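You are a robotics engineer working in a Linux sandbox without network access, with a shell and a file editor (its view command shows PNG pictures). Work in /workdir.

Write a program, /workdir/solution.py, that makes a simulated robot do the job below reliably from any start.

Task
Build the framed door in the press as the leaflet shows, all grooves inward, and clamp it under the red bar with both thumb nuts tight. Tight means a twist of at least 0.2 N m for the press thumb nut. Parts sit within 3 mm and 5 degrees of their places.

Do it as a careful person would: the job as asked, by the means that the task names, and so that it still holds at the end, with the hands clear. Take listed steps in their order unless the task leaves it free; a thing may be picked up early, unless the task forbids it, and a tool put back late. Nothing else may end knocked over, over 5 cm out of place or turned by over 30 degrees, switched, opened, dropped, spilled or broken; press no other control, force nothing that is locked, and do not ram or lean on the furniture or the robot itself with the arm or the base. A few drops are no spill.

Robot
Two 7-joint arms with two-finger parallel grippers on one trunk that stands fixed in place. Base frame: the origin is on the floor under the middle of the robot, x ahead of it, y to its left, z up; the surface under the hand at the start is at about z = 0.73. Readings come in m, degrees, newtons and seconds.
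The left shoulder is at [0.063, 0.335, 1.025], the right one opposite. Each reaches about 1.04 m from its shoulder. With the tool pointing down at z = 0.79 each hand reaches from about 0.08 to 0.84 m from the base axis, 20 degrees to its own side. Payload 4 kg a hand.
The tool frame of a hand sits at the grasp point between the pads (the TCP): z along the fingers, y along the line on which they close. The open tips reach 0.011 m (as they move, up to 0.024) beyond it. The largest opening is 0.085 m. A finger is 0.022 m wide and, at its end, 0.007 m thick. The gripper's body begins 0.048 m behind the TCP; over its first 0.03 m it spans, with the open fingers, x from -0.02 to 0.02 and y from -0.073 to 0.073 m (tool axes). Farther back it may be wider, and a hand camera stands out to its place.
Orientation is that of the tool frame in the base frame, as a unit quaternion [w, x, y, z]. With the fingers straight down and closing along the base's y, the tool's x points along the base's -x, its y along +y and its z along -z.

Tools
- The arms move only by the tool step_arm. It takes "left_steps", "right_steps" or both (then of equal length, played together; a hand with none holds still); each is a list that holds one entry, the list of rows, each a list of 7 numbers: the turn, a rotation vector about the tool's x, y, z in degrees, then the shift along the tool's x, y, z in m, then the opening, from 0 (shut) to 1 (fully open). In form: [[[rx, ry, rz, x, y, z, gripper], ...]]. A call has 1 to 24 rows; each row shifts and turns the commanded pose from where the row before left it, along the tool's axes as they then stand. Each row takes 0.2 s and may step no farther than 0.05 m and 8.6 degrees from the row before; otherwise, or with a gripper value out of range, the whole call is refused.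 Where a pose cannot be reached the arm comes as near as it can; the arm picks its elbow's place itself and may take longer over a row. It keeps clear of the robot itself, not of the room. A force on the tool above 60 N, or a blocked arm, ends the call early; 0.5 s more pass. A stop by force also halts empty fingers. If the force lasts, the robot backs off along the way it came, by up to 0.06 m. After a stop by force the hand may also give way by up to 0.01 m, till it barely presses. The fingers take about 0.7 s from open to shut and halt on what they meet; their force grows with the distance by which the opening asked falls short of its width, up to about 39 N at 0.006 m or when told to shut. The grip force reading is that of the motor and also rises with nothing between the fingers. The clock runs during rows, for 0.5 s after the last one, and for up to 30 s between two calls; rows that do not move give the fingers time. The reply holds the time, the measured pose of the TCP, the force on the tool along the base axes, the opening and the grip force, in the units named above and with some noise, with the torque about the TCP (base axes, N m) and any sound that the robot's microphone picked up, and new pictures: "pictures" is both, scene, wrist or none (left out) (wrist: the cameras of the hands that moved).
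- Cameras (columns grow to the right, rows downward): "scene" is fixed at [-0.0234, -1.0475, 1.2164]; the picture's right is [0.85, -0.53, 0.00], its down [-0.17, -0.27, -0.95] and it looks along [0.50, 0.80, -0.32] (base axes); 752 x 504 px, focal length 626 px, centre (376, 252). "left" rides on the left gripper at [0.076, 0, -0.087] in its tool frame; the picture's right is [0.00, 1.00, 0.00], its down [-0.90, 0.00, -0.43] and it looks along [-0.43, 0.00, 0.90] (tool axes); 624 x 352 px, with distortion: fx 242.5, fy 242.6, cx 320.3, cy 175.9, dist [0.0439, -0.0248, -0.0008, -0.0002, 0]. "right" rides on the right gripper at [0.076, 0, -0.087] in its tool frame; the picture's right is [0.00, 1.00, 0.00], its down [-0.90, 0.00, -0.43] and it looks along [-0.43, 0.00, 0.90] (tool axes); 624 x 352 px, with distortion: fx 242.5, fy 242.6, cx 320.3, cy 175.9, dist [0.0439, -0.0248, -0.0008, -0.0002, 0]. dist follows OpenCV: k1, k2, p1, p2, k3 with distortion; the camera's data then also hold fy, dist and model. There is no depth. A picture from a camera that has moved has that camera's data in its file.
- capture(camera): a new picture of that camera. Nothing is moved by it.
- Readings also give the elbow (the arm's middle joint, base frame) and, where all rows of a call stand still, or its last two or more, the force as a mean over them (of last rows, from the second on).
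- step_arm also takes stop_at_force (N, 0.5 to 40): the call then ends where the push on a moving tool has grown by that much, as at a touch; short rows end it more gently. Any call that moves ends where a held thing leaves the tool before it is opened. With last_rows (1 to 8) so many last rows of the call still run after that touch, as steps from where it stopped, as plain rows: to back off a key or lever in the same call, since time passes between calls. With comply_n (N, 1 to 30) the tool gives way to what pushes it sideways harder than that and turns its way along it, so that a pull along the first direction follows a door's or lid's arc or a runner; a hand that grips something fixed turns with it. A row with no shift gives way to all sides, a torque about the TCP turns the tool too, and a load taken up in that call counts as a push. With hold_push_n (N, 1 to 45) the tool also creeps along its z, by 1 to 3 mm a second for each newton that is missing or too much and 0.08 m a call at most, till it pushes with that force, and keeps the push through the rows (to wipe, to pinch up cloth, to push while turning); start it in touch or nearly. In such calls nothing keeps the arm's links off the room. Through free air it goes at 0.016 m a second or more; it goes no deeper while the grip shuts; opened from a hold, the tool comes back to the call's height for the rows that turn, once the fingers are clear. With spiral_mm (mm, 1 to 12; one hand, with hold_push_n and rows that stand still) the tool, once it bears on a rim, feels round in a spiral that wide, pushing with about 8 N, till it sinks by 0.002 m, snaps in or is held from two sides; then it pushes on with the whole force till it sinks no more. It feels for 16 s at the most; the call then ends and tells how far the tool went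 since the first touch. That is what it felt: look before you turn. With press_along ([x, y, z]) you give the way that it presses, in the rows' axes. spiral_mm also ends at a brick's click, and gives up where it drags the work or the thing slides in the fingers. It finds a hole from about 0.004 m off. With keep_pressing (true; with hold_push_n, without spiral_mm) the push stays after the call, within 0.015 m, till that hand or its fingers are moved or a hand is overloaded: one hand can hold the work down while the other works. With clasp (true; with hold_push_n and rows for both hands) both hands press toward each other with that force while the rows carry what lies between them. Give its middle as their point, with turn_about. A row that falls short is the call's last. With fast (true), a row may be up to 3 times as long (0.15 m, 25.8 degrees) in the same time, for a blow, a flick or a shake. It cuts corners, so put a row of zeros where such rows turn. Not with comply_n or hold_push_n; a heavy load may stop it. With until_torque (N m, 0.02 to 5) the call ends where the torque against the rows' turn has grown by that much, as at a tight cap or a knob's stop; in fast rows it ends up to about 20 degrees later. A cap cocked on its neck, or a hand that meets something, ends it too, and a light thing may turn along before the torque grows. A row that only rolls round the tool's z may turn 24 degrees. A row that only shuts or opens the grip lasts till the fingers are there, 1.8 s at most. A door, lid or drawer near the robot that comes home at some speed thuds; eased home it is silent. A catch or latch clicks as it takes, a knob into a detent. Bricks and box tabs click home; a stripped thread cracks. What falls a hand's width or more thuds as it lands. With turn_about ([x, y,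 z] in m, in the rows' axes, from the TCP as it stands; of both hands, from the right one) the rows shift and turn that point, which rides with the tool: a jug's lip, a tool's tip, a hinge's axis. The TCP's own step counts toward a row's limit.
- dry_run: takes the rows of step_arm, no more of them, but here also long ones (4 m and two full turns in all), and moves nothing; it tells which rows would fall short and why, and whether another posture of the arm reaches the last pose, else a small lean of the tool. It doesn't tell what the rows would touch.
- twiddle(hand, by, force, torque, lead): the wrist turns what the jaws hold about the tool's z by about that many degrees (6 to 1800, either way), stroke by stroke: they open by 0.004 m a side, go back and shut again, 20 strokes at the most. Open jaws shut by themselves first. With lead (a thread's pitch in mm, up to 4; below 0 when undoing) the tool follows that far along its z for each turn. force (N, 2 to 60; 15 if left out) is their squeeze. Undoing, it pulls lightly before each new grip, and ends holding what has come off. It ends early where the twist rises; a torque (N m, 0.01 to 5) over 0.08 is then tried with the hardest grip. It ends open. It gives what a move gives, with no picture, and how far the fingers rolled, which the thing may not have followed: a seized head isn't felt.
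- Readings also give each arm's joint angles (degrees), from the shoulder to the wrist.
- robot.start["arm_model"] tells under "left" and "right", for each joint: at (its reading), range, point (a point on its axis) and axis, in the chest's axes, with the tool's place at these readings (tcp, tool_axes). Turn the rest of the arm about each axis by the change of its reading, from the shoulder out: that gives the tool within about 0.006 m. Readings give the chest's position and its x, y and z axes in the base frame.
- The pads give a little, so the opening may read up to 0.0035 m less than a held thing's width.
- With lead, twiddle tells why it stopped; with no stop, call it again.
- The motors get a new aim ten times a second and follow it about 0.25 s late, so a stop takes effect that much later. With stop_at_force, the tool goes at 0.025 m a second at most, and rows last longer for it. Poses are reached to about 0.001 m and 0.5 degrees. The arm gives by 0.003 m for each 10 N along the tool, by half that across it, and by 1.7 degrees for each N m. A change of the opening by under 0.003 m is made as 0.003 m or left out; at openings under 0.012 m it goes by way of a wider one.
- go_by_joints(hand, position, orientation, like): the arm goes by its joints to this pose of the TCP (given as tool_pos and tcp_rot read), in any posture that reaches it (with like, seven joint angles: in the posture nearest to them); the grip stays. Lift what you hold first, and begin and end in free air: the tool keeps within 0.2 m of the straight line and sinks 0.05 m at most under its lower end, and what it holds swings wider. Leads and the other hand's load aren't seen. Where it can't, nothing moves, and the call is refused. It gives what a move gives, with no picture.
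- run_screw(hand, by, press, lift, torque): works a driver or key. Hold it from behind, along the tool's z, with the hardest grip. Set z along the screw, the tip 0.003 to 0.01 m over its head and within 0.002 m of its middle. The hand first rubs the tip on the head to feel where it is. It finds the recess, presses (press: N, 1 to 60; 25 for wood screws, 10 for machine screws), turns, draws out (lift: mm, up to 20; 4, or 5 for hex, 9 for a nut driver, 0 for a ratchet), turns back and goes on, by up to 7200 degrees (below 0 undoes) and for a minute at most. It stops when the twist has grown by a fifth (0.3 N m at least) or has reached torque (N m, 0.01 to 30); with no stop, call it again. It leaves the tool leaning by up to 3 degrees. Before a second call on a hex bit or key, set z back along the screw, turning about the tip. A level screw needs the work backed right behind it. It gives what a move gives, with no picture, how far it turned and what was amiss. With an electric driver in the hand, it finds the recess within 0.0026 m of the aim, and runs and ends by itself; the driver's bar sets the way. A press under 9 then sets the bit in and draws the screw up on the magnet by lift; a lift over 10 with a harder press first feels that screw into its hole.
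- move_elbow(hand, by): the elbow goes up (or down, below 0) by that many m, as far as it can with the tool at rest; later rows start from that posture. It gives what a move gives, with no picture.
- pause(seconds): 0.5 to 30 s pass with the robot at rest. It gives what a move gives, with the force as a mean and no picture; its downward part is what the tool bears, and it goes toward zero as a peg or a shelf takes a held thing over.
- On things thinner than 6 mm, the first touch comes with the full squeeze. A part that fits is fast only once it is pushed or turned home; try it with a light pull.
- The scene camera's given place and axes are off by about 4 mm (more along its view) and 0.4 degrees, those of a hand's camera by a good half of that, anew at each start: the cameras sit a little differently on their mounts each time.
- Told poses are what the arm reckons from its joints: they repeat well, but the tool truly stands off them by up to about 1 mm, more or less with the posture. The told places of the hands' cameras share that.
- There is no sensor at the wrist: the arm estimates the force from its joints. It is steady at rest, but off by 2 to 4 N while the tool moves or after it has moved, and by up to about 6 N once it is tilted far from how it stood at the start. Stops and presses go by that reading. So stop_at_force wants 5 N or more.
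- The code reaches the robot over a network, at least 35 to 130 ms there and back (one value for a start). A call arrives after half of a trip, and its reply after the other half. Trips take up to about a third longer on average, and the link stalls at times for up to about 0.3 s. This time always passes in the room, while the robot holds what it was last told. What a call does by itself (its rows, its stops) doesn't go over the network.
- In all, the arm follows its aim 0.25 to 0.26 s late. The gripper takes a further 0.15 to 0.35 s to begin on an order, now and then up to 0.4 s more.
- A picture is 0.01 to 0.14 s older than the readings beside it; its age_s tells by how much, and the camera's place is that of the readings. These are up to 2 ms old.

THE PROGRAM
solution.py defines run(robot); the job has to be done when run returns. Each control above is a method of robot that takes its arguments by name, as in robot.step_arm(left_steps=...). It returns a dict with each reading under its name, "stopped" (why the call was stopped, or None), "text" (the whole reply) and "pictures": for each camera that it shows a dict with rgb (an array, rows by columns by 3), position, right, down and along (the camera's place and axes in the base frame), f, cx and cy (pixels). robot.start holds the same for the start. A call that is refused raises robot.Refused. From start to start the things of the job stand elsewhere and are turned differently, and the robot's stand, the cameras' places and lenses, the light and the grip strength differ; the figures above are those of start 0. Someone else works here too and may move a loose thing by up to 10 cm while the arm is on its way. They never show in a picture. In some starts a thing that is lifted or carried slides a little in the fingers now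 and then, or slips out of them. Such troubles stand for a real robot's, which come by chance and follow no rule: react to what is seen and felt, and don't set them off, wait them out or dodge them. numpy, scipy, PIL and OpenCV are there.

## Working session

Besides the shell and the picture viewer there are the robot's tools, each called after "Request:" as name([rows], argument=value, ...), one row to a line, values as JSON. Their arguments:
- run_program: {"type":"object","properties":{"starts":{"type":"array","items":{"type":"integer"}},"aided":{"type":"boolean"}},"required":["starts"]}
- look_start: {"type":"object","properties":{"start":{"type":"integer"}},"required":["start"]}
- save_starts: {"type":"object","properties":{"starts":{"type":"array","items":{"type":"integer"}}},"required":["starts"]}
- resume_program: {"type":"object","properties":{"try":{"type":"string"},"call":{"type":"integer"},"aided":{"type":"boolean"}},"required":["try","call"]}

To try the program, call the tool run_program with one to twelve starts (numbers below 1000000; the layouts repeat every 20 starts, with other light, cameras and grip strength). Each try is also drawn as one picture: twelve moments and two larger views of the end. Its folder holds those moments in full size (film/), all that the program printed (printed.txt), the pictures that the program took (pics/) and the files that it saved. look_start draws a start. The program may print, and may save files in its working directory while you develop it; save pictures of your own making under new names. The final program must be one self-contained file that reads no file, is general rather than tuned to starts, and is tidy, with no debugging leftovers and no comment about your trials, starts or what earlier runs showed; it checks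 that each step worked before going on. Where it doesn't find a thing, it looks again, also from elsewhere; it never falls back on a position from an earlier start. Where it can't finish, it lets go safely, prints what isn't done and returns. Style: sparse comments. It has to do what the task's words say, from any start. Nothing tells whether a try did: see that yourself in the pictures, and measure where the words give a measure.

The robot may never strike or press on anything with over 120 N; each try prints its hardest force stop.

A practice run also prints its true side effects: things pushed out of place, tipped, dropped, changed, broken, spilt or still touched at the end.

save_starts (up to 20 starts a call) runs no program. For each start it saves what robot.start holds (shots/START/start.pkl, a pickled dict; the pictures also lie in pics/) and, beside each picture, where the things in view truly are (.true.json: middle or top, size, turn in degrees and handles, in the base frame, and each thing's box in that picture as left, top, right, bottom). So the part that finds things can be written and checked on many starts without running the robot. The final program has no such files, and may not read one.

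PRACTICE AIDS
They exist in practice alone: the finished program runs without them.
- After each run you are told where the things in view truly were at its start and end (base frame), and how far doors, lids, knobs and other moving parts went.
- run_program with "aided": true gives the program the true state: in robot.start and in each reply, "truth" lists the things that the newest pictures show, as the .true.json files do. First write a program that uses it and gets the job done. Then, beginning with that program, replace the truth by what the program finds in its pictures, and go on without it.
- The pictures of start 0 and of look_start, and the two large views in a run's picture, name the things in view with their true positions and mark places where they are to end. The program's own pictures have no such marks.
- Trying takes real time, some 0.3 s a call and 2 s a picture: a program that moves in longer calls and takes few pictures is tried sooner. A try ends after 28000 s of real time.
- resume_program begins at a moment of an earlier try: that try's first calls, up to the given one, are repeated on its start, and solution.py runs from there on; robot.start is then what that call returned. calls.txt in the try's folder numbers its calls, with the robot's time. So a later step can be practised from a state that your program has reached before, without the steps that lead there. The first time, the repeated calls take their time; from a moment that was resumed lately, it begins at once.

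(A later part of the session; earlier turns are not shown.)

Request:
run_program(starts=[11,17], aided=true)

```text
start 11: the program ran to its end; ended at 47 s after 16 calls; force stops 0; side effects: none; picture: runs/005_start11/film.png
truly, at the start (base frame, m): door stile middle [0.446, -0.021, 0.752], turned 85.0 degrees; door stile middle [0.445, -0.337, 0.752], turned -94.0 degrees; door rail middle [0.491, 0.189, 0.78], turned 67.0 degrees; door rail middle [0.654, 0.302, 0.78], turned -98.0 degrees; loose tenon middle [0.569, 0.219, 0.755], turned -90.0 degrees; loose tenon middle [0.57, 0.167, 0.755], turned -90.0 degrees; loose tenon middle [0.57, 0.115, 0.755], turned -90.0 degrees; loose tenon middle [0.57, 0.063, 0.755], turned -90.0 degrees; centre panel middle [0.716, -0.537, 0.793], turned -52.0 degrees; clamp bar middle [0.526, -0.256, 0.741], turned -84.0 degrees; press thumb nut middle [0.538, -0.581, 0.739], turned 70.0 degrees; press thumb nut middle [0.612, -0.617, 0.739], turned -177.0 degrees; rail holder middle [0.594, 0.141, 0.739], turned -90.0 degrees; leaflet middle [0.769, 0.155, 0.875], turned -88.0 degrees
truly, at the end (base frame, m): door stile middle [0.446, -0.021, 0.752], turned 85.0 degrees; door stile middle [0.445, -0.337, 0.752], turned -94.0 degrees; door rail middle [0.491, 0.189, 0.78], turned 67.0 degrees; door rail middle [0.654, 0.302, 0.78], turned -98.0 degrees; loose tenon middle [0.569, 0.219, 0.755], turned -90.0 degrees; loose tenon middle [0.57, 0.167, 0.755], turned -90.0 degrees; loose tenon middle [0.57, 0.115, 0.755], turned -90.0 degrees; loose tenon middle [0.57, 0.063, 0.755], turned -90.0 degrees; centre panel middle [0.716, -0.537, 0.793], turned -52.0 degrees; clamp bar middle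 [0.526, -0.256, 0.741], turned -84.0 degrees; press thumb nut middle [0.538, -0.581, 0.739], turned 70.0 degrees; press thumb nut middle [0.612, -0.617, 0.739], turned -177.0 degrees; clamp peg middle [0.341, 0.637, 0.76], turned -90.0 degrees; soft-close damper middle [0.43, 0.65, 0.74], turned -90.0 degrees; clamp peg middle [0.341, 0.733, 0.76], turned -90.0 degrees; fittings holder middle [0.293, 0.685, 0.739], turned -90.0 degrees
every row is in reach', 'every row is in reach': '', 'truth': [{'name': 'door stile', 'centre': [0.446, -0.021, 0.752], 'size': [0.3, 0.018, 0.045], 'yaw': 85.0, 'tilt': 0, 'foot_top_z': [0.73, 0.775]}, {'name': 'door stile', 'centre': [0.445, -0.337, 0.752], 'size': [0.3, 0.018, 0.045], 'yaw': -94.0, 'tilt': 180, 'foot_top_z': [0.73, 0.775]}, {'name': 'door rail', 'centre': [0.491, 0.189, 0.78], 'size': [0.045, 0.018, 0.1], 'yaw': 67.0, 'tilt': 0, 'foot_top_z': [0.73, 0.83]}, {'name': 'door rail', 'centre': [0.654, 0.302, 0.78], 'size': [0.045, 0.018, 0.1], 'yaw': -98.0, 'tilt': 0, 'foot_top_z': [0.73, 0.83]}, {'name': 'loose tenon', 'centre': [0.569, 0.219, 0.755], 'size': [0.022, 0.008, 0.038], 'yaw': -90.0, 'tilt': 0, 'foot_top_z': [0.736, 0.774]}, {'name': 'loose tenon', 'centre': [0.57, 0.167, 0.755], 'size': [0.022, 0.008, 0.038], 'yaw': -90.0, 'tilt': 0, 'foot_top_z': [0.736, 0.774]}, {'name': 'loose tenon', 'centre': [0.57, 0.115, 0.755], 'size': [0.022, 0.008, 0.038], 'yaw': -90.0, 'tilt': 0, 'foot_top_z': [0.736, 0.774]}, {'name': 'loose tenon', 'centre': [0.57, 0.063, 0.755], 'size': [0.022, 0.008, 0.038], 'yaw': -90.0, 'tilt': 0, 'foot_top_z': [0.736, 0.774]}, {'name': 'centre panel', 'centre': [0.716, -0.537, 0.793], 'size': [0.224, 0.006, 0.114], 'yaw': -52.0, 'tilt': 0, 'foot_top_z': [0.736, 0.85]}, {'name': 'clamp bar', 'centre':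 [0.526, -0.256, 0.741], 'size': [0.396, 0.03, 0.022], 'yaw': -84.0, 'tilt': 0, 'foot_top_z': [0.73, 0.752]}, {'name': 'press thumb nut', 'centre': [0.538, -0.581, 0.739], 'size': [0.026, 0.026, 0.018], 'yaw': 70.0, 'tilt': 0, 'foot_top_z': [0.73, 0.748]}, {'name': 'press thumb nut', 'centre': [0.612, -0.617, 0.739], 'size': [0.026, 0.026, 0.018], 'yaw': -177.0, 'tilt': 0, 'foot_top_z': [0.73, 0.748]}, {'name': 'rail holder', 'centre': [0.594, 0.141, 0.739], 'size': [0.2, 0.09, 0.018], 'yaw': -90.0, 'tilt': 0, 'foot_top_z': [0.73, 0.748]}, {'name': 'leaflet', 'centre': [0.769, 0.155, 0.875], 'size': [0.42, 0.136, 0.29], 'yaw': -88.0, 'tilt': 0, 'foot_top_z': [0.73, 1.02]}], 'pictures': {}}
left [ 5.6000e-01 -1.0000e-02  1.0600e+00  4.2995e+02  9.9600e+00] [30.6, 41.6, 2.7, 43.7, -11.6, 93.2, -99.3]
[ 3.6000e-01  5.2000e-01  1.1500e+00  2.6992e+02 -2.4000e-01] [-61.3, 7.9, -33.9, 80.5, 4.3, 93.1, 118.0] [0.08   0.3809 1.4419]
right [  0.57  -0.32   1.06 -70.17   9.9 ] [151.0, -36.0, 135.6, 63.7, 14.5, 90.7, -80.0]
[ 0.36 -0.52  1.15 90.4   0.  ] [88.9, -37.0, 71.2, 83.2, 36.5, 106.4, 80.4] [ 0.065  -0.5792  1.364 ]

start 17: the program ran to its end; ended at 49 s after 16 calls; force stops 0; side effects: none; picture: runs/005_start17/film.png
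truly, at the start (base frame, m): door stile middle [0.299, 0.157, 0.752], turned -92.0 degrees; door stile middle [0.286, -0.178, 0.752], turned -89.0 degrees; door rail middle [0.435, 0.508, 0.78], turned 31.0 degrees; door rail middle [0.346, 0.311, 0.78], turned 94.0 degrees; loose tenon middle [0.435, 0.399, 0.755], turned -92.0 degrees; loose tenon middle [0.433, 0.347, 0.755], turned -92.0 degrees; loose tenon middle [0.431, 0.295, 0.755], turned -92.0 degrees; loose tenon middle [0.429, 0.243, 0.755], turned -92.0 degrees; centre panel middle [0.397, -0.378, 0.793], turned -88.0 degrees; clamp bar middle [0.368, -0.008, 0.741], turned -94.0 degrees; press thumb nut middle [0.331, -0.34, 0.739], turned -92.0 degrees; press thumb nut middle [0.61, -0.219, 0.739], turned -12.0 degrees; leaflet middle [0.615, 0.306, 0.875], turned -86.0 degrees; rail holder middle [0.456, 0.321, 0.739], turned -92.0 degrees
truly, at the end (base frame, m): door stile middle [0.299, 0.157, 0.752], turned -92.0 degrees; door stile middle [0.286, -0.178, 0.752], turned -89.0 degrees; door rail middle [0.435, 0.508, 0.78], turned 31.0 degrees; door rail middle [0.346, 0.311, 0.78], turned 94.0 degrees; loose tenon middle [0.435, 0.399, 0.755], turned -92.0 degrees; loose tenon middle [0.433, 0.347, 0.755], turned -92.0 degrees; loose tenon middle [0.431, 0.295, 0.755], turned -92.0 degrees; loose tenon middle [0.429, 0.243, 0.755], turned -92.0 degrees; centre panel middle [0.397, -0.378, 0.793], turned -88.0 degrees; clamp bar middle [0.368, -0.008, 0.741], turned -94.0 degrees; press thumb nut middle [0.331, -0.34, 0.739], turned -92.0 degrees; press thumb nut middle [0.61, -0.219, 0.739], turned -12.0 degrees; panel holder middle [0.397, -0.378, 0.742], turned -88.0 degrees
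text': 'every row is in reach', 'every row is in reach': '', 'truth': [{'name': 'door stile', 'centre': [0.299, 0.157, 0.752], 'size': [0.3, 0.018, 0.045], 'yaw': -92.0, 'tilt': 0, 'foot_top_z': [0.73, 0.775]}, {'name': 'door stile', 'centre': [0.286, -0.178, 0.752], 'size': [0.3, 0.018, 0.045], 'yaw': -89.0, 'tilt': 180, 'foot_top_z': [0.73, 0.775]}, {'name': 'door rail', 'centre': [0.435, 0.508, 0.78], 'size': [0.045, 0.018, 0.1], 'yaw': 31.0, 'tilt': 0, 'foot_top_z': [0.73, 0.83]}, {'name': 'door rail', 'centre': [0.346, 0.311, 0.78], 'size': [0.045, 0.018, 0.1], 'yaw': 94.0, 'tilt': 0, 'foot_top_z': [0.73, 0.83]}, {'name': 'loose tenon', 'centre': [0.435, 0.399, 0.755], 'size': [0.022, 0.008, 0.038], 'yaw': -92.0, 'tilt': 0, 'foot_top_z': [0.736, 0.774]}, {'name': 'loose tenon', 'centre': [0.433, 0.347, 0.755], 'size': [0.022, 0.008, 0.038], 'yaw': -92.0, 'tilt': 0, 'foot_top_z': [0.736, 0.774]}, {'name': 'loose tenon', 'centre': [0.431, 0.295, 0.755], 'size': [0.022, 0.008, 0.038], 'yaw': -92.0, 'tilt': 0, 'foot_top_z': [0.736, 0.774]}, {'name': 'loose tenon', 'centre': [0.429, 0.243, 0.755], 'size': [0.022, 0.008, 0.038], 'yaw': -92.0, 'tilt': 0, 'foot_top_z': [0.736, 0.774]}, {'name': 'centre panel', 'centre': [0.397, -0.378, 0.793], 'size': [0.224, 0.006, 0.114], 'yaw': -88.0, 'tilt': 0, 'foot_top_z': [0.736, 0.85]}, {'name': 'clamp bar', 'centre': [0.368, -0.008, 0.741], 'size': [0.396, 0.03, 0.022], 'yaw': -94.0, 'tilt': 0, 'foot_top_z': [0.73, 0.752]}, {'name': 'press thumb nut', 'centre': [0.331, -0.34, 0.739], 'size': [0.026, 0.026, 0.018], 'yaw': -92.0, 'tilt': 0, 'foot_top_z': [0.73, 0.748]}, {'name': 'press thumb nut', 'centre': [0.61, -0.219, 0.739], 'size': [0.026, 0.026, 0.018], 'yaw': -12.0, 'tilt': 0, 'foot_top_z': [0.73, 0.748]}, {'name': 'leaflet',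 'centre': [0.615, 0.306, 0.875], 'size': [0.42, 0.136, 0.29], 'yaw': -86.0, 'tilt': 0, 'foot_top_z': [0.73, 1.02]}, {'name': 'rail holder', 'centre': [0.456, 0.321, 0.739], 'size': [0.2, 0.09, 0.018], 'yaw': -92.0, 'tilt': 0, 'foot_top_z': [0.73, 0.748]}], 'pictures': {}}
left [4.2000e-01 1.1000e-01 1.0600e+00 4.2987e+02 1.0100e+01] [73.3, 26.9, 75.9, 89.0, -35.5, 88.8, -65.7]
[  0.36   0.52   1.15 269.92   0.  ] [13.6, 6.5, 53.5, 82.9, -5.2, 93.1, 129.6] [0.1128 0.3252 1.4421]
right [  0.42  -0.17   1.06 -70.23  10.23] [27.3, 11.8, 14.9, 91.7, -13.5, 78.4, -79.8]
[ 3.600e-01 -5.200e-01  1.150e+00  9.016e+01 -8.000e-02] [-12.7, 5.4, 22.8, 81.9, -2.2, 93.1, 125.5] [ 0.1001 -0.345   1.4429]
```

```bash
cd /workdir; ls; wc -l src/*.py; cat src/a_base.py src/b1_shapes.py src/b2_parts.py
```

```text
build.py
dev.py
dev0.py
ex.py
pics
press.pkl
runs
sheet.py
shots
solution.py
src
start0
t1.py
t2.py
t3.py
t4.py
t5.py
t6.py
t7.py
t8.py
v
x1.py
   84 src/a_base.py
   75 src/b1_shapes.py
  118 src/b2_parts.py
  169 src/c_view.py
  135 src/d_search.py
  140 src/e_space.py
  129 src/f_arm.py
   77 src/g_bench.py
  927 total
"""Builds the framed door in the press and clamps it under the red bar."""
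import itertools

import cv2
import numpy as np
from scipy import ndimage
from scipy.sparse.csgraph import dijkstra
from scipy.spatial.transform import Rotation

EX, EY, EZ = np.eye(3)
HANDS = ("left", "right")


class Trouble(Exception):
    """A step did not work."""


# ---------------------------------------------------------------- geometry

def frame(rot=np.eye(3), pos=(0, 0, 0)):
    pose = np.eye(4)
    pose[:3, :3], pose[:3, 3] = rot, pos
    return pose


def shift(x=0.0, y=0.0, z=0.0):
    return frame(pos=(x, y, z))


def turn(axis, degrees):
    return frame(cv2.Rodrigues(np.radians(degrees) * np.asarray(axis, float))[0])


def level(x, y, z, yaw):
    return shift(x, y, z) @ turn(EZ, yaw)


def twist(d):
    """Pose from a shift (m) and a rotation vector (degrees)."""
    return frame(cv2.Rodrigues(np.radians(np.asarray(d[3:6], float)))[0], d[:3])


def untwist(pose):
    return np.r_[pose[:3, 3], np.degrees(Rotation.from_matrix(pose[:3, :3]).as_rotvec())]


def inv(pose):
    return frame(pose[:3, :3].T, -pose[:3, :3].T @ pose[:3, 3])


def place(pose, points):
    return np.asarray(points, float) @ pose[:3, :3].T + pose[:3, 3]


def moved(pose, by):
    return frame(pose[:3, :3], pose[:3, 3] + by)


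def yaw_of(pose):
    return np.degrees(np.arctan2(pose[1, 0], pose[0, 0]))


def wrap(angle, period=360.0):
    return (angle + period / 2) % period - period / 2


def unit(v):
    return v / np.maximum(np.linalg.norm(v, axis=-1, keepdims=True), 1e-12)


def downward(pos, azimuth, lean=0.0):
    """Tool pose with the fingers down, the camera toward azimuth and the wrist leant toward the camera."""
    return level(*pos, azimuth) @ turn(EX, 180) @ turn(EY, -lean)


def blend(a, b, s):
    d = untwist(inv(a) @ b)
    return a @ twist(d * s)


def tip_reach(gap):
    """How far the finger tips reach beyond the TCP."""
    return np.sqrt(0.057 ** 2 - (gap / 2 - 0.005) ** 2) - 0.0327


# ---------------------------------------------------------------- shapes

class Shape:
    """A thing's edge samples (point, tangent, two face normals, weight), solid boxes and spots of its colour."""

    def __init__(self, tone=None):
        self.tone = tone
        self.rows, self.boxes, self.rods, self.spots = [], [], [], []

    def edge(self, a, b, n1, n2, weight=1.0):
        a, b = np.array(a, float), np.array(b, float)
        length = round(float(np.linalg.norm(b - a)), 3)
        count = int(np.clip(length / 0.0015, 3, 16 + length / 0.012))
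        for s in np.linspace(0, 1, count + 2)[1:-1]:
            self.rows.append(np.r_[a + s * (b - a), unit(b - a), n1, n2, weight])

    def solid(self, lo, hi):
        self.boxes.append((np.array(lo, float), np.array(hi, float)))

    def prism(self, outline, axis, lo, hi, soft=None):
        """Convex outline (anticlockwise about axis) drawn out along axis; edges at z = soft count little."""
        def point(uv, w):
            return np.roll([uv[0], uv[1], w], (axis + 1) % 3)

        def add(a, b, n1, n2):
            on_ground = soft is not None and max(a[2], b[2]) < soft + 1e-6
            self.edge(a, b, n1, n2, 0.3 if on_ground else 1.0)

        outline = np.array(outline, float)
        sides = unit(np.roll(outline, -1, 0) - outline)
        normals = [point((s[1], -s[0]), 0) for s in sides]
        for i, uv in enumerate(outline):
            following = outline[(i + 1) % len(outline)]
            add(point(uv, lo), point(uv, hi), normals[i - 1], normals[i])
            for w, sign in ((lo, -1), (hi, 1)):
                add(point(uv, w), point(following, w), normals[i], point((0, 0), sign))
        self.solid(point(outline.min(0), lo), point(outline.max(0), hi))

    def block(self, lo, hi, soft=None):
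        self.prism([(lo[0], lo[1]), (hi[0], lo[1]), (hi[0], hi[1]), (lo[0], hi[1])], 2, lo[2], hi[2], soft)

    def chain(self, points, normal):
            self.edge(a, b, normal, normal)

    def opening(self, x0, x1, half, z, up=1):
        self.chain([(x0, -half, z), (x1, -half, z), (x1, half, z), (x0, half, z), (x0, -half, z)], EZ * up)

    def ring(self, x, y, z, radius, up=1, convex=False, count=24):
        for a in np.linspace(0, 2 * np.pi, count, endpoint=False):
            out = np.array([np.cos(a), np.sin(a), 0])
            self.rows.append(np.r_[(x, y, z) + radius * out, np.cross(EZ, out), EZ * up,
                                   out if convex else EZ * up, 1.0])

    def rod(self, x, y, z0, z1, radius):
        self.rods.append((np.linspace((x, y, z0), (x, y, z1), 14)[1:-1], radius))
        self.solid((x - radius * 0.7, y - radius * 0.7, z0), (x + radius * 0.7, y + radius * 0.7, z1))

    def done(self):
        self.rows, self.spots = np.array(self.rows), np.array(self.spots, float)
        self.lo = np.min([b[0] for b in self.boxes], 0)
        self.hi = np.max([b[1] for b in self.boxes], 0)
        return self

    def samples(self, eye):
        """All edge samples; rods add their outlines as seen from eye."""
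        rows = [self.rows]
        for axis, radius in self.rods:
            toward = unit((eye - axis[0]) * (1, 1, 0))
            for side in (-1, 1):
                rim = axis + side * radius * np.cross(EZ, toward)
                rows.append(np.c_[rim, np.tile(np.r_[EZ, toward, toward, 1.0], (len(rim), 1))])
        return np.vstack(rows)


# Sizes in m. Each part's x runs along its length, y through its thickness.
BASE_H, GUIDE_H = 0.018, 0.0254
POST_U, POST_H, STUD_H = 0.178, 0.190, 0.228
STILE_H, RAIL_H, TENON_H, PANEL_H, BAR_H, NUT_H = 0.045, 0.1, 0.038, 0.114, 0.022, 0.018
MORTISE_U, RAIL_U, PANEL_SUNK = 0.127, 0.1275, 0.008
HOLDER_H, HOLDER_FLOOR, TENON_PITCH, TENON_ROW = 0.018, 0.006, 0.052, -0.024


def press_shape():
    s = Shape("blue")
    s.block((-0.1997, -0.0497, -BASE_H), (0.1997, 0.0497, 0), soft=-BASE_H)
    h = GUIDE_H
    for a in (-1, 1):
        for b in (-1, 1):
            outline = [(b * y, z) for y, z in ((0.0093, 0), (0.0321, 0), (0.0321, h), (0.0121, h), (0.0093, h - 0.003))]
            s.prism(outline[::b], 0, *sorted((a * 0.065, a * 0.135)), soft=0)
            s.spots += [(a * u, b * 0.022, h) for u in (0.072, 0.086, 0.114, 0.128)]
        outline = [(z, a * x) for x, z in ((0.1502, 0), (0.1653, 0), (0.1653, h), (0.1533, h), (0.1502, h - 0.003))]
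        s.prism(outline[::-a], 1, -0.02, 0.02, soft=0)
        s.rod(a * POST_U, 0, 0.03, POST_H, 0.008)
        s.rod(a * POST_U, 0, POST_H, STUD_H - 0.004, 0.004)
        s.ring(a * POST_U, 0, POST_H, 0.008, convex=True)
    return s.done()


def box_shape(tone, length, width, height, counts):
    s = Shape(tone)
    half = np.array([length, width, height]) / 2
    s.block(-half, half, soft=-half[2])
    s.spots = list(itertools.product(*(np.linspace(-h, h, 2 * n + 1)[1::2] for h, n in zip(half, counts))))
    return s


def stile_shape():
    s = box_shape("wood", 0.3, 0.018, STILE_H, (12, 1, 2))
    for x0, x1, half in ((0.1159, 0.1381, 0.00415), (-0.1381, -0.1159, 0.00415), (-0.1129, 0.1129, 0.0033)):
        s.opening(x0, x1, half, STILE_H / 2)
    return s.done()


def rail_shape():
    """The groove is on the +x side."""
    s = box_shape("wood", 0.045, 0.018, RAIL_H, (3, 1, 4))
    x, g = 0.0225, 0.0034
    s.rows = [r for r in s.rows if r[0] < x - 1e-6 or abs(r[1]) > g]
    for up in (-1, 1):
        z = up * RAIL_H / 2
        s.opening(-0.0106, 0.0116, 0.00415, z, up)
        s.chain([(x, -g, z), (x - 0.008, -g, z), (x - 0.008, g, z), (x, g, z)], EZ * up)
        s.edge((x, up * g, -RAIL_H / 2), (x, up * g, RAIL_H / 2), EX, EX)
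    return s.done()


def tenon_shape():
    s = Shape("dark wood")
    half, cut, rise = np.array([0.011, 0.004, TENON_H / 2]), 0.0014, 0.0024
    corners = [np.array(c) for c in ((1, -1, 1), (1, 1, 1), (-1, 1, 1), (-1, -1, 1))]
    faces = [EX, EY, -EX, -EY]
    for i, up in itertools.product(range(4), (-1, 1)):
        ends = [corners[j % 4] * (1, 1, up) for j in (i, i + 1)]
        foot, top = [e * (half - (0, 0, rise)) for e in ends], [e * (half - (cut, cut, 0)) for e in ends]
        slope, before = (unit(faces[j] * rise + EZ * up * cut) for j in (i, i - 1))
        s.edge(*foot, faces[i], slope)
        s.edge(*top, slope, EZ * up)
        s.edge(foot[0], top[0], slope, before, 0.3)
        if up > 0:
            s.edge(foot[0], foot[0] * (1, 1, -1), faces[i], faces[i - 1])
    s.solid(-half + (0, 0, rise), half - (0, 0, rise))
    s.solid(-half + (cut, cut, 0), half - (cut, cut, 0))
    s.spots = list(itertools.product((-0.007, 0, 0.007), [0], (-0.003, 0.007, 0.015)))
    return s.done()


def bar_shape():
    s = box_shape("red", 0.3955, 0.0296, BAR_H, (9, 2, 1))
    for a, up in itertools.product((-1, 1), (-1, 1)):
        s.ring(a * POST_U, 0, up * BAR_H / 2, 0.0049, up)
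    return s.done()


def nut_shape():
    s = Shape("brass")
    for up in (-1, 1):
        s.ring(0, 0, up * NUT_H / 2, 0.0128, up, convex=True, count=36)
        s.ring(0, 0, up * NUT_H / 2, 0.00425, up)
    s.rod(0, 0, -NUT_H / 2, NUT_H / 2, 0.0128)
    s.spots = [(0.0085 * np.cos(a), 0.0085 * np.sin(a), NUT_H / 2) for a in np.arange(8) * np.pi / 4]
    done = s.done()
    done.lo, done.hi = -np.array([0.013, 0.013, NUT_H / 2]), np.array([0.013, 0.013, NUT_H / 2])
    return done


def holder_shape():
    """The block that the tenons stand in, with its two wide pockets on the +y side."""
    s = box_shape("wood", 0.2, 0.09, HOLDER_H, (6, 3, 1))
    for a in (-1, 1):
        x0, x1, y0, y1, z = a * 0.045 - 0.0235, a * 0.045 + 0.0235, 0.01, 0.03, HOLDER_H / 2
        s.chain([(x0, y0, z), (x1, y0, z), (x1, y1, z), (x0, y1, z), (x0, y0, z)], EZ)
    return s.done()


def leaflet_shape():
    """The leaning board; its foot runs along x and it leans toward +y."""
    s = Shape("white")
    top = np.array([0, 0.1055, 0.29])
    left, right = EX * -0.21, EX * 0.21
    s.chain([left, right, right + top, left + top, left], unit(np.cross(EX, top)))
    for k in np.arange(12) / 12:
        s.solid(left + top * k, right + top * (k + 1 / 12) + EY * 0.004)
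    s.spots = [left * a + top * k for a in np.linspace(-0.95, 0.95, 10) for k in (0.02, 0.33)]
    return s.done()


PRESS, STILE, RAIL, TENON, BAR, NUT = press_shape(), stile_shape(), rail_shape(), tenon_shape(), bar_shape(), nut_shape()
PANEL = box_shape("wood", 0.224, 0.006, PANEL_H, (9, 1, 4)).done()
HOLDER, LEAFLET = holder_shape(), leaflet_shape()
```

```bash
cd /workdir; cat src/c_view.py src/d_search.py
```

```text
# ---------------------------------------------------------------- pictures

MOUNT = frame(np.array([[0, -0.9026, -0.4305], [1, 0, 0], [0, -0.4305, 0.9026]]), (0.076, 0, -0.087))


class View:
    """A picture with its lens, the told camera pose and the pixels that the fingers hide."""

    def __init__(self, name, picture, gap=None):
        self.name = name
        self.rgb = np.asarray(picture["rgb"], np.float32)
        self.height, self.width = self.rgb.shape[:2]
        u, _, vt = np.linalg.svd(np.c_[picture["right"], picture["down"], picture["along"]])
        self.told = frame(u @ vt, picture["position"])
        self.pose = self.told
        self.focal = np.array([picture["f"], picture.get("fy", picture["f"])], float)
        self.centre = np.array([picture["cx"], picture["cy"]], float) - 0.5
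        self.dist = np.array(picture.get("dist", np.zeros(5)), float)
        self.cast, self.tones = (0.0, 0.0), {}
        self.clear = np.ones((self.height, self.width), np.uint8)
        if gap is not None:
            self.mask_fingers(gap)

    def mask_fingers(self, gap):
        g, tip = gap / 2, tip_reach(gap)
        pad = [(x, g + y, tip + z) for x in (-0.012, 0.012)
               for y, z in ((-0.0005, 0.001), (0.008, 0.001), (0.018, -0.039), (-0.0005, -0.039))]
        link = [(x, y, z) for x in (-0.012, 0.019)
                for y, z in ((g + 0.003, tip - 0.038), (g + 0.034, tip - 0.043), (0.066, -0.066), (0.009, -0.075))]
        for side, points in itertools.product((-1, 1), (pad, link)):
            outline = self.pixels(place(inv(MOUNT), np.array(points) * (1, side, 1)))
            cv2.fillConvexPoly(self.clear, cv2.convexHull(np.round(outline).astype(np.int32)), 0)
        self.clear[-14:] = 0
        self.clear = cv2.erode(self.clear, np.ones((7, 7), np.uint8))

    def pixels(self, points):
        """Pixels of points given in the camera's frame."""
        xy = points[..., :2] / np.maximum(points[..., 2:], 1e-3)
        x, y = xy[..., 0], xy[..., 1]
        k1, k2, p1, p2, k3 = self.dist
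        r2 = np.minimum(x * x + y * y, 2.8)
        gain = 1 + r2 * (k1 + r2 * (k2 + r2 * k3))
        x, y = np.clip(x, -3, 3), np.clip(y, -3, 3)
        bent = np.stack([2 * p1 * x * y + p2 * (r2 + 2 * x * x), p1 * (r2 + 2 * y * y) + 2 * p2 * x * y], -1)
        return (xy * gain[..., None] + bent) * self.focal + self.centre

    def project(self, points):
        return self.pixels(place(inv(self.pose), points))

    def rays(self, pixels):
        pixels = np.asarray(pixels, float)
        ray = np.concatenate([(pixels - self.centre) / self.focal, np.ones(pixels.shape[:-1] + (1,))], -1)
        for _ in range(8):
            ray[..., :2] += (pixels - self.pixels(ray)) / self.focal
        return ray @ self.pose[:3, :3].T

    def on_plane(self, pixels, z):
        ray, eye = self.rays(pixels), self.pose[:3, 3]
        return eye + ray * ((z - eye[2]) / np.minimum(ray[..., 2:], -1e-3))

    def shows(self, pixels, margin=4):
        u, v = np.round(pixels[..., 0]).astype(int), np.round(pixels[..., 1]).astype(int)
        inside = (u >= margin) & (u < self.width - margin) & (v >= margin) & (v < self.height - margin)
        return inside & (self.clear[np.clip(v, 0, self.height - 1), np.clip(u, 0, self.width - 1)] > 0)


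def hidden(eye, points, things, inset=0.0004):
    """Which points lie behind a solid of one of the (shape, pose) things, seen from eye."""
    out = np.zeros(len(points), bool)
    for shape, pose in things:
        back = inv(pose)
        start = place(back, eye)
        way = place(back, points) - start
        way[np.abs(way) < 1e-9] = 1e-9
        for lo, hi in shape.boxes:
            a, b = (lo + inset - start) / way, (hi - inset - start) / way
            enter, leave = np.minimum(a, b).max(1), np.maximum(a, b).min(1)
            out |= (enter < leave) & (leave > 0) & ((1 - enter) * np.linalg.norm(way, axis=1) > 0.003)
    return out


def visible(view, camera, shape, pose, others=()):
    """Indices of the samples that the view shows, with their pixels and the edge normals there."""
    relative = inv(camera) @ pose
    eye = inv(relative)[:3, 3]
    rows = shape.samples(eye)
    toward = unit(eye - rows[:, :3])
    facing = np.maximum((toward * rows[:, 6:9]).sum(1), (toward * rows[:, 9:12]).sum(1))
    points = place(relative, rows[:, :3])
    pixels = view.pixels(points)
    along = view.pixels(place(relative, rows[:, :3] + 1e-4 * rows[:, 3:6])) - pixels
    squashed = np.linalg.norm(along, axis=1) < 0.25e-4 * view.focal[0] / np.maximum(points[:, 2], 1e-3)
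    index = np.flatnonzero((facing > 0.03) & (points[:, 2] > 0.02) & view.shows(pixels) & ~squashed)
    index = index[~hidden(camera[:3, 3], place(pose, rows[index, :3]), [(shape, pose), *others])]
    return index, pixels[index], unit(along[index])[:, ::-1] * (1, -1), rows[index, 12]


def edge_profile(view, pixels, normals, radius):
    """Colour change per pixel across the edge, in half-pixel steps out to radius."""
    offsets = np.arange(-2 * int(radius + 2.5), 2 * int(radius + 2.5) + 1) / 2
    line = pixels[:, None] + normals[:, None] * offsets[:, None]
    along = (normals[:, ::-1] * (1, -1))[:, None]
    colours = sum(cv2.remap(view.rgb, (line + s * along).astype(np.float32), None, cv2.INTER_CUBIC,
                            borderMode=cv2.BORDER_REPLICATE) for s in (-0.8, 0, 0.8)) / 3
    slope = ndimage.gaussian_filter1d(np.sqrt(np.maximum(colours, 0) + 40) * 26, 1.1, axis=1, order=1) * 2
    return offsets, np.linalg.norm(slope, axis=2)


def edge_offsets(view, pixels, normals, radius):
    """Distance along each normal to the likeliest edge, and that edge's strength (0 where there is none)."""
    if not len(pixels):
        return np.zeros(0), np.zeros(0)
    offsets, strength = edge_profile(view, pixels, normals, radius)
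    left, middle, right = strength[:, :-2], strength[:, 1:-1], strength[:, 2:]
    offsets = offsets[1:-1]
    peak = (middle >= left) & (middle > right) & (np.abs(offsets) <= radius)
    best = np.argmax(peak * np.sqrt(middle) * np.exp(-0.5 * (offsets / radius) ** 2 * 2), 1)
    a, b, c, found = (m[np.arange(len(best)), best] for m in (left, middle, right, peak))
    return offsets[best] + 0.25 * (a - c) / np.minimum(a - 2 * b + c, -1e-6) * found, b * found


class Fit:
    """Result of adjust: the values, their scatter, and per sight the share of samples that lie on an edge."""

    def __init__(self, values, scatter, seen, matched):
        self.values, self.scatter = values, scatter
        self.seen, self.matched = np.array(seen), np.array(matched)
        self.share = self.matched.sum() / max(self.seen.sum(), 1)


def adjust(sights, sigma, radii=(5, 3, 2, 1.5), others=(), start=None):
    """Fits values so that model edges meet picture edges.

    sights(values) lists (view, camera pose, shape, pose); sigma is each value's leeway about zero.
    """
    sigma = np.asarray(sigma, float)
    values = np.zeros(len(sigma)) if start is None else np.array(start, float)
    steps = np.minimum(sigma, 1.0) * 1e-3

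    def misses(x, matches):
        out = []
        for (view, camera, shape, pose), (index, target, normals, _) in zip(sights(x), matches):
            relative = inv(camera) @ pose
            points = shape.samples(inv(relative)[:3, 3])[index, :3]
            out.append(((view.pixels(place(relative, points)) - target) * normals).sum(1))
        return np.concatenate(out)

    for radius in radii:
        matches, current = [], sights(values)
        for view, camera, shape, pose in current:
            rest = [(s, p) for v, _, s, p in current if v is view and p is not pose]
            index, pixels, normals, weight = visible(view, camera, shape, pose, [*others, *rest])
            offset, strength = edge_offsets(view, pixels, normals, radius)
            trust = weight * np.clip((strength - 3) / 15, 0, 1)
            matches.append((index, pixels + normals * offset[:, None], normals, trust))
        trust = np.concatenate([m[3] for m in matches])
        miss = misses(values, matches)
        slopes = np.array([(misses(values + d, matches) - miss) / d.sum() for d in np.diag(steps)]).T
        change = np.zeros(len(values))
        for scale in np.geomspace(radius, max(0.2 * radius, 0.35), 6):
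            weight = trust / (1 + ((miss + slopes @ change) / scale) ** 2) ** 2 / 0.5 ** 2
            normal = slopes.T @ (slopes * weight[:, None]) + np.diag(sigma ** -2)
            change = -np.linalg.solve(normal, slopes.T @ (weight * miss) + values / sigma ** 2)
        values = values + change
    good = np.split((np.abs(miss + slopes @ change) < 0.8) & (trust > 0.03),
                    np.cumsum([len(m[0]) for m in matches])[:-1])
    return Fit(values, np.sqrt(np.diag(np.linalg.inv(normal))), [len(g) for g in good], [g.sum() for g in good])


# ---------------------------------------------------------------- finding things

def hues(view):
    light = np.log(cv2.GaussianBlur(view.rgb, (0, 0), 0.8) + 8)
    return light[..., 0] - light[..., 1], light[..., 1] - light[..., 2]


def bench_hue(view, z):
    """Red and yellow cast of the green bench in this camera."""
    grid = np.stack(np.meshgrid(np.arange(0.3, 0.75, 0.005), np.arange(-0.55, 0.45, 0.005), [z]), -1).reshape(-1, 3)
    pixels = view.project(grid)
    u, v = np.round(pixels[view.shows(pixels)]).astype(int).T
    red, yellow = (h[v, u] for h in hues(view))
    warm = yellow > np.median(yellow) - 0.15
    green = warm & (red <= np.percentile(red[warm], 35))
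    return np.median(red[green]), np.median(yellow[green])


def ramp(x, lo, hi):
    return np.clip((x - lo) / (hi - lo), 0, 1)


def tone_map(view, tone):
    """How well each pixel has the named colour, from 0 to 1."""
    if tone not in view.tones:
        red, yellow = (h - c for h, c in zip(hues(view), view.cast))
        match = {
            "wood": lambda: ramp(red, 0.09, 0.16) * ramp(red, 0.68, 0.58) * ramp(yellow, 0.58, 0.48) * ramp(yellow, -0.04, 0.02),
            "dark wood": lambda: ramp(red, 0.27, 0.36) * ramp(yellow, 0.08, 0.14) * ramp(yellow, 0.62, 0.5),
            "red": lambda: ramp(red, 0.45, 0.6) * ramp(yellow, 0.3, 0.2),
            "brass": lambda: ramp(yellow, 0.3, 0.42) * ramp(yellow - red, 0.03, 0.13),
            "blue": lambda: ramp(yellow, -0.14, -0.24),
            "white": lambda: ramp(red, 0.01, 0.05) * ramp(red, 0.22, 0.16) * ramp(yellow, 0.08, 0.03) * ramp(yellow, -0.2, -0.14),
            "green": lambda: ramp(red, 0.14, 0.1) * ramp(yellow, -0.16, -0.1),
        }[tone]()
        view.tones[tone] = match.astype(np.float32)
    return view.tones[tone]


def tone_share(views, shape, pose, others=()):
    """Mean colour match of a thing's spots over the views that show them."""
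    points, values = place(pose, shape.spots), []
    for view in views:
        pixels = view.project(points)
        u, v = np.round(pixels[view.shows(pixels) & ~hidden(view.pose[:3, 3], points, others)]).astype(int).T
        values += list(tone_map(view, shape.tone)[v, u])
    return np.mean(values) if values else 0.0


class Plan:
    """The views, laid onto level planes over a patch of the bench."""

    def __init__(self, views, lo, hi, cell):
        self.views, self.cell = views, cell
        self.xs, self.ys = (np.arange(a, b, cell) for a, b in zip(lo, hi))
        self.cache = {}

    def lookups(self, z):
        key = round(z, 3)
        if key not in self.cache:
            rough = np.stack(np.meshgrid(self.xs[0] + 4 * self.cell * np.arange(len(self.xs) // 4 + 2),
                                         self.ys[0] + 4 * self.cell * np.arange(len(self.ys) // 4 + 2),
                                         [z], indexing="ij"), -1)[:, :, 0]
            fine = np.stack(np.meshgrid(np.arange(len(self.ys)) / 4, np.arange(len(self.xs)) / 4), -1)
            self.cache[key] = []
            for view in self.views:
                pixels = cv2.remap(view.project(rough).astype(np.float32), fine.astype(np.float32), None, cv2.INTER_LINEAR)
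                seen = view.shows(pixels) & (view.pose[2, 3] > z + 0.04)
                if seen.any():
                    self.cache[key].append((view, pixels, seen))
        return self.cache[key]

    def mean(self, z, layer, unseen):
        total, count = unseen * 0.2, np.full((len(self.xs), len(self.ys)), 0.2, np.float32)
        for view, pixels, seen in self.lookups(z):
            total, count = total + layer(view, pixels) * seen, count + seen
        return (total / count).astype(np.float32)

    def tone(self, z, tone, unseen=0.6):
        return self.mean(z, lambda view, pixels: cv2.remap(tone_map(view, tone), pixels, None, cv2.INTER_LINEAR), unseen)

    def edges(self, z, bins):
        """Edge strength for each direction of the edge."""
        def layer(view, pixels):
            flat = cv2.remap(cv2.GaussianBlur(np.sqrt(view.rgb + 40) * 26, (0, 0), 0.6), pixels, None, cv2.INTER_LINEAR)
            gx, gy = (cv2.Sobel(flat, cv2.CV_32F, *d, scale=1 / 8) for d in ((0, 1), (1, 0)))
            xx, xy, yy = (gx * gx).sum(2), (gx * gy).sum(2), (gy * gy).sum(2)
            power = xx + yy + 1e-6
            strength = ramp(np.sqrt(power), 2, 12)
            return np.array([strength * (0.5 + ((yy - xx) * np.cos(a) / 2 - xy * np.sin(a)) / power) ** 3
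                             for a in np.arange(bins, dtype=np.float32) * 2 * np.pi / bins])
        return self.mean(z, layer, 0.25) * np.ones((bins, 1, 1), np.float32)


def candidates(views, shape, rest, lo, hi, yaws, count=4, cell=0.002, edge_z=None):
    """Likeliest poses of a thing that lies as rest does, shifted into the patch lo..hi and turned by one of yaws."""
    bins = 12
    points, tangents = place(rest, shape.rows[:, :3]), shape.rows[:, 3:6] @ rest[:3, :3].T
    edge_z = points[:, 2].max() if edge_z is None else edge_z
    keep = np.flatnonzero((np.abs(points[:, 2] - edge_z) < 0.0008) & (np.abs(tangents[:, 2]) < 0.1))
    keep = keep[np.linspace(0, len(keep) - 1, min(len(keep), 120)).astype(int)]
    points, tangents, spots = points[keep], tangents[keep], place(rest, shape.spots)
    pad = int(np.linalg.norm(np.r_[points, spots][:, :2], axis=1).max() / cell) + 2
    plan = Plan(views, np.array(lo) - pad * cell, np.array(hi) + pad * cell, cell)
    tones = {z: plan.tone(z, shape.tone) for z in set(spots[:, 2].round(3))}
    edges = ndimage.gaussian_filter(plan.edges(edge_z, bins), (0, 0.6, 0.6))
    nx, ny = len(plan.xs) - 2 * pad, len(plan.ys) - 2 * pad
    best, best_yaw = np.zeros((nx, ny)), np.zeros((nx, ny))
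    for yaw in yaws:
        spin = turn(EZ, yaw)
        cells = np.round(place(spin, spots)[:, :2] / cell).astype(int) + pad
        colour = sum(tones[z][i:i + nx, j:j + ny] for (i, j), z in zip(cells, spots[:, 2].round(3))) / len(spots)
        i, j = np.nonzero(colour > max(0.62, colour.max() - 0.3))
        cells = np.round(place(spin, points)[:, :2] / cell).astype(int) + pad
        heading = np.round((np.degrees(np.arctan2(tangents[:, 1], tangents[:, 0])) + yaw) / 180 * bins).astype(int) % bins
        score = edges[heading, i[:, None] + cells[:, 0], j[:, None] + cells[:, 1]].mean(1) * colour[i, j] ** 2
        better = score > best[i, j]
        best[i[better], j[better]], best_yaw[i[better], j[better]] = score[better], yaw
    i, j = np.nonzero((best > 0) & (best == ndimage.maximum_filter(best, 7)))
    order = np.argsort(-best[i, j])[:count]
    return [level(plan.xs[a + pad], plan.ys[b + pad], 0, best_yaw[a, b]) @ rest for a, b in zip(i[order], j[order])]


def refine(views, shape, pose, others=(), leeway=(0.004, 0.004, 0.001, 0.01, 0.01, 4), radii=(4, 3, 2, 1.5)):
    """Edge fit of a pose; leeway is given along and about the base axes."""
    def at(x):
        return moved(shift(*pose[:3, 3]) @ twist([0, 0, 0, *x[3:]]) @ frame(pose[:3, :3]), x[:3])

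    views = [v for v in views if len(visible(v, v.pose, shape, pose, others)[0]) > 8]
    if not views:
        return pose, Fit(np.zeros(6), np.array(leeway), [0], [0])
    fit = adjust(lambda x: [(v, v.pose, shape, at(x)) for v in views], leeway, radii, others)
    return at(fit.values), fit
```

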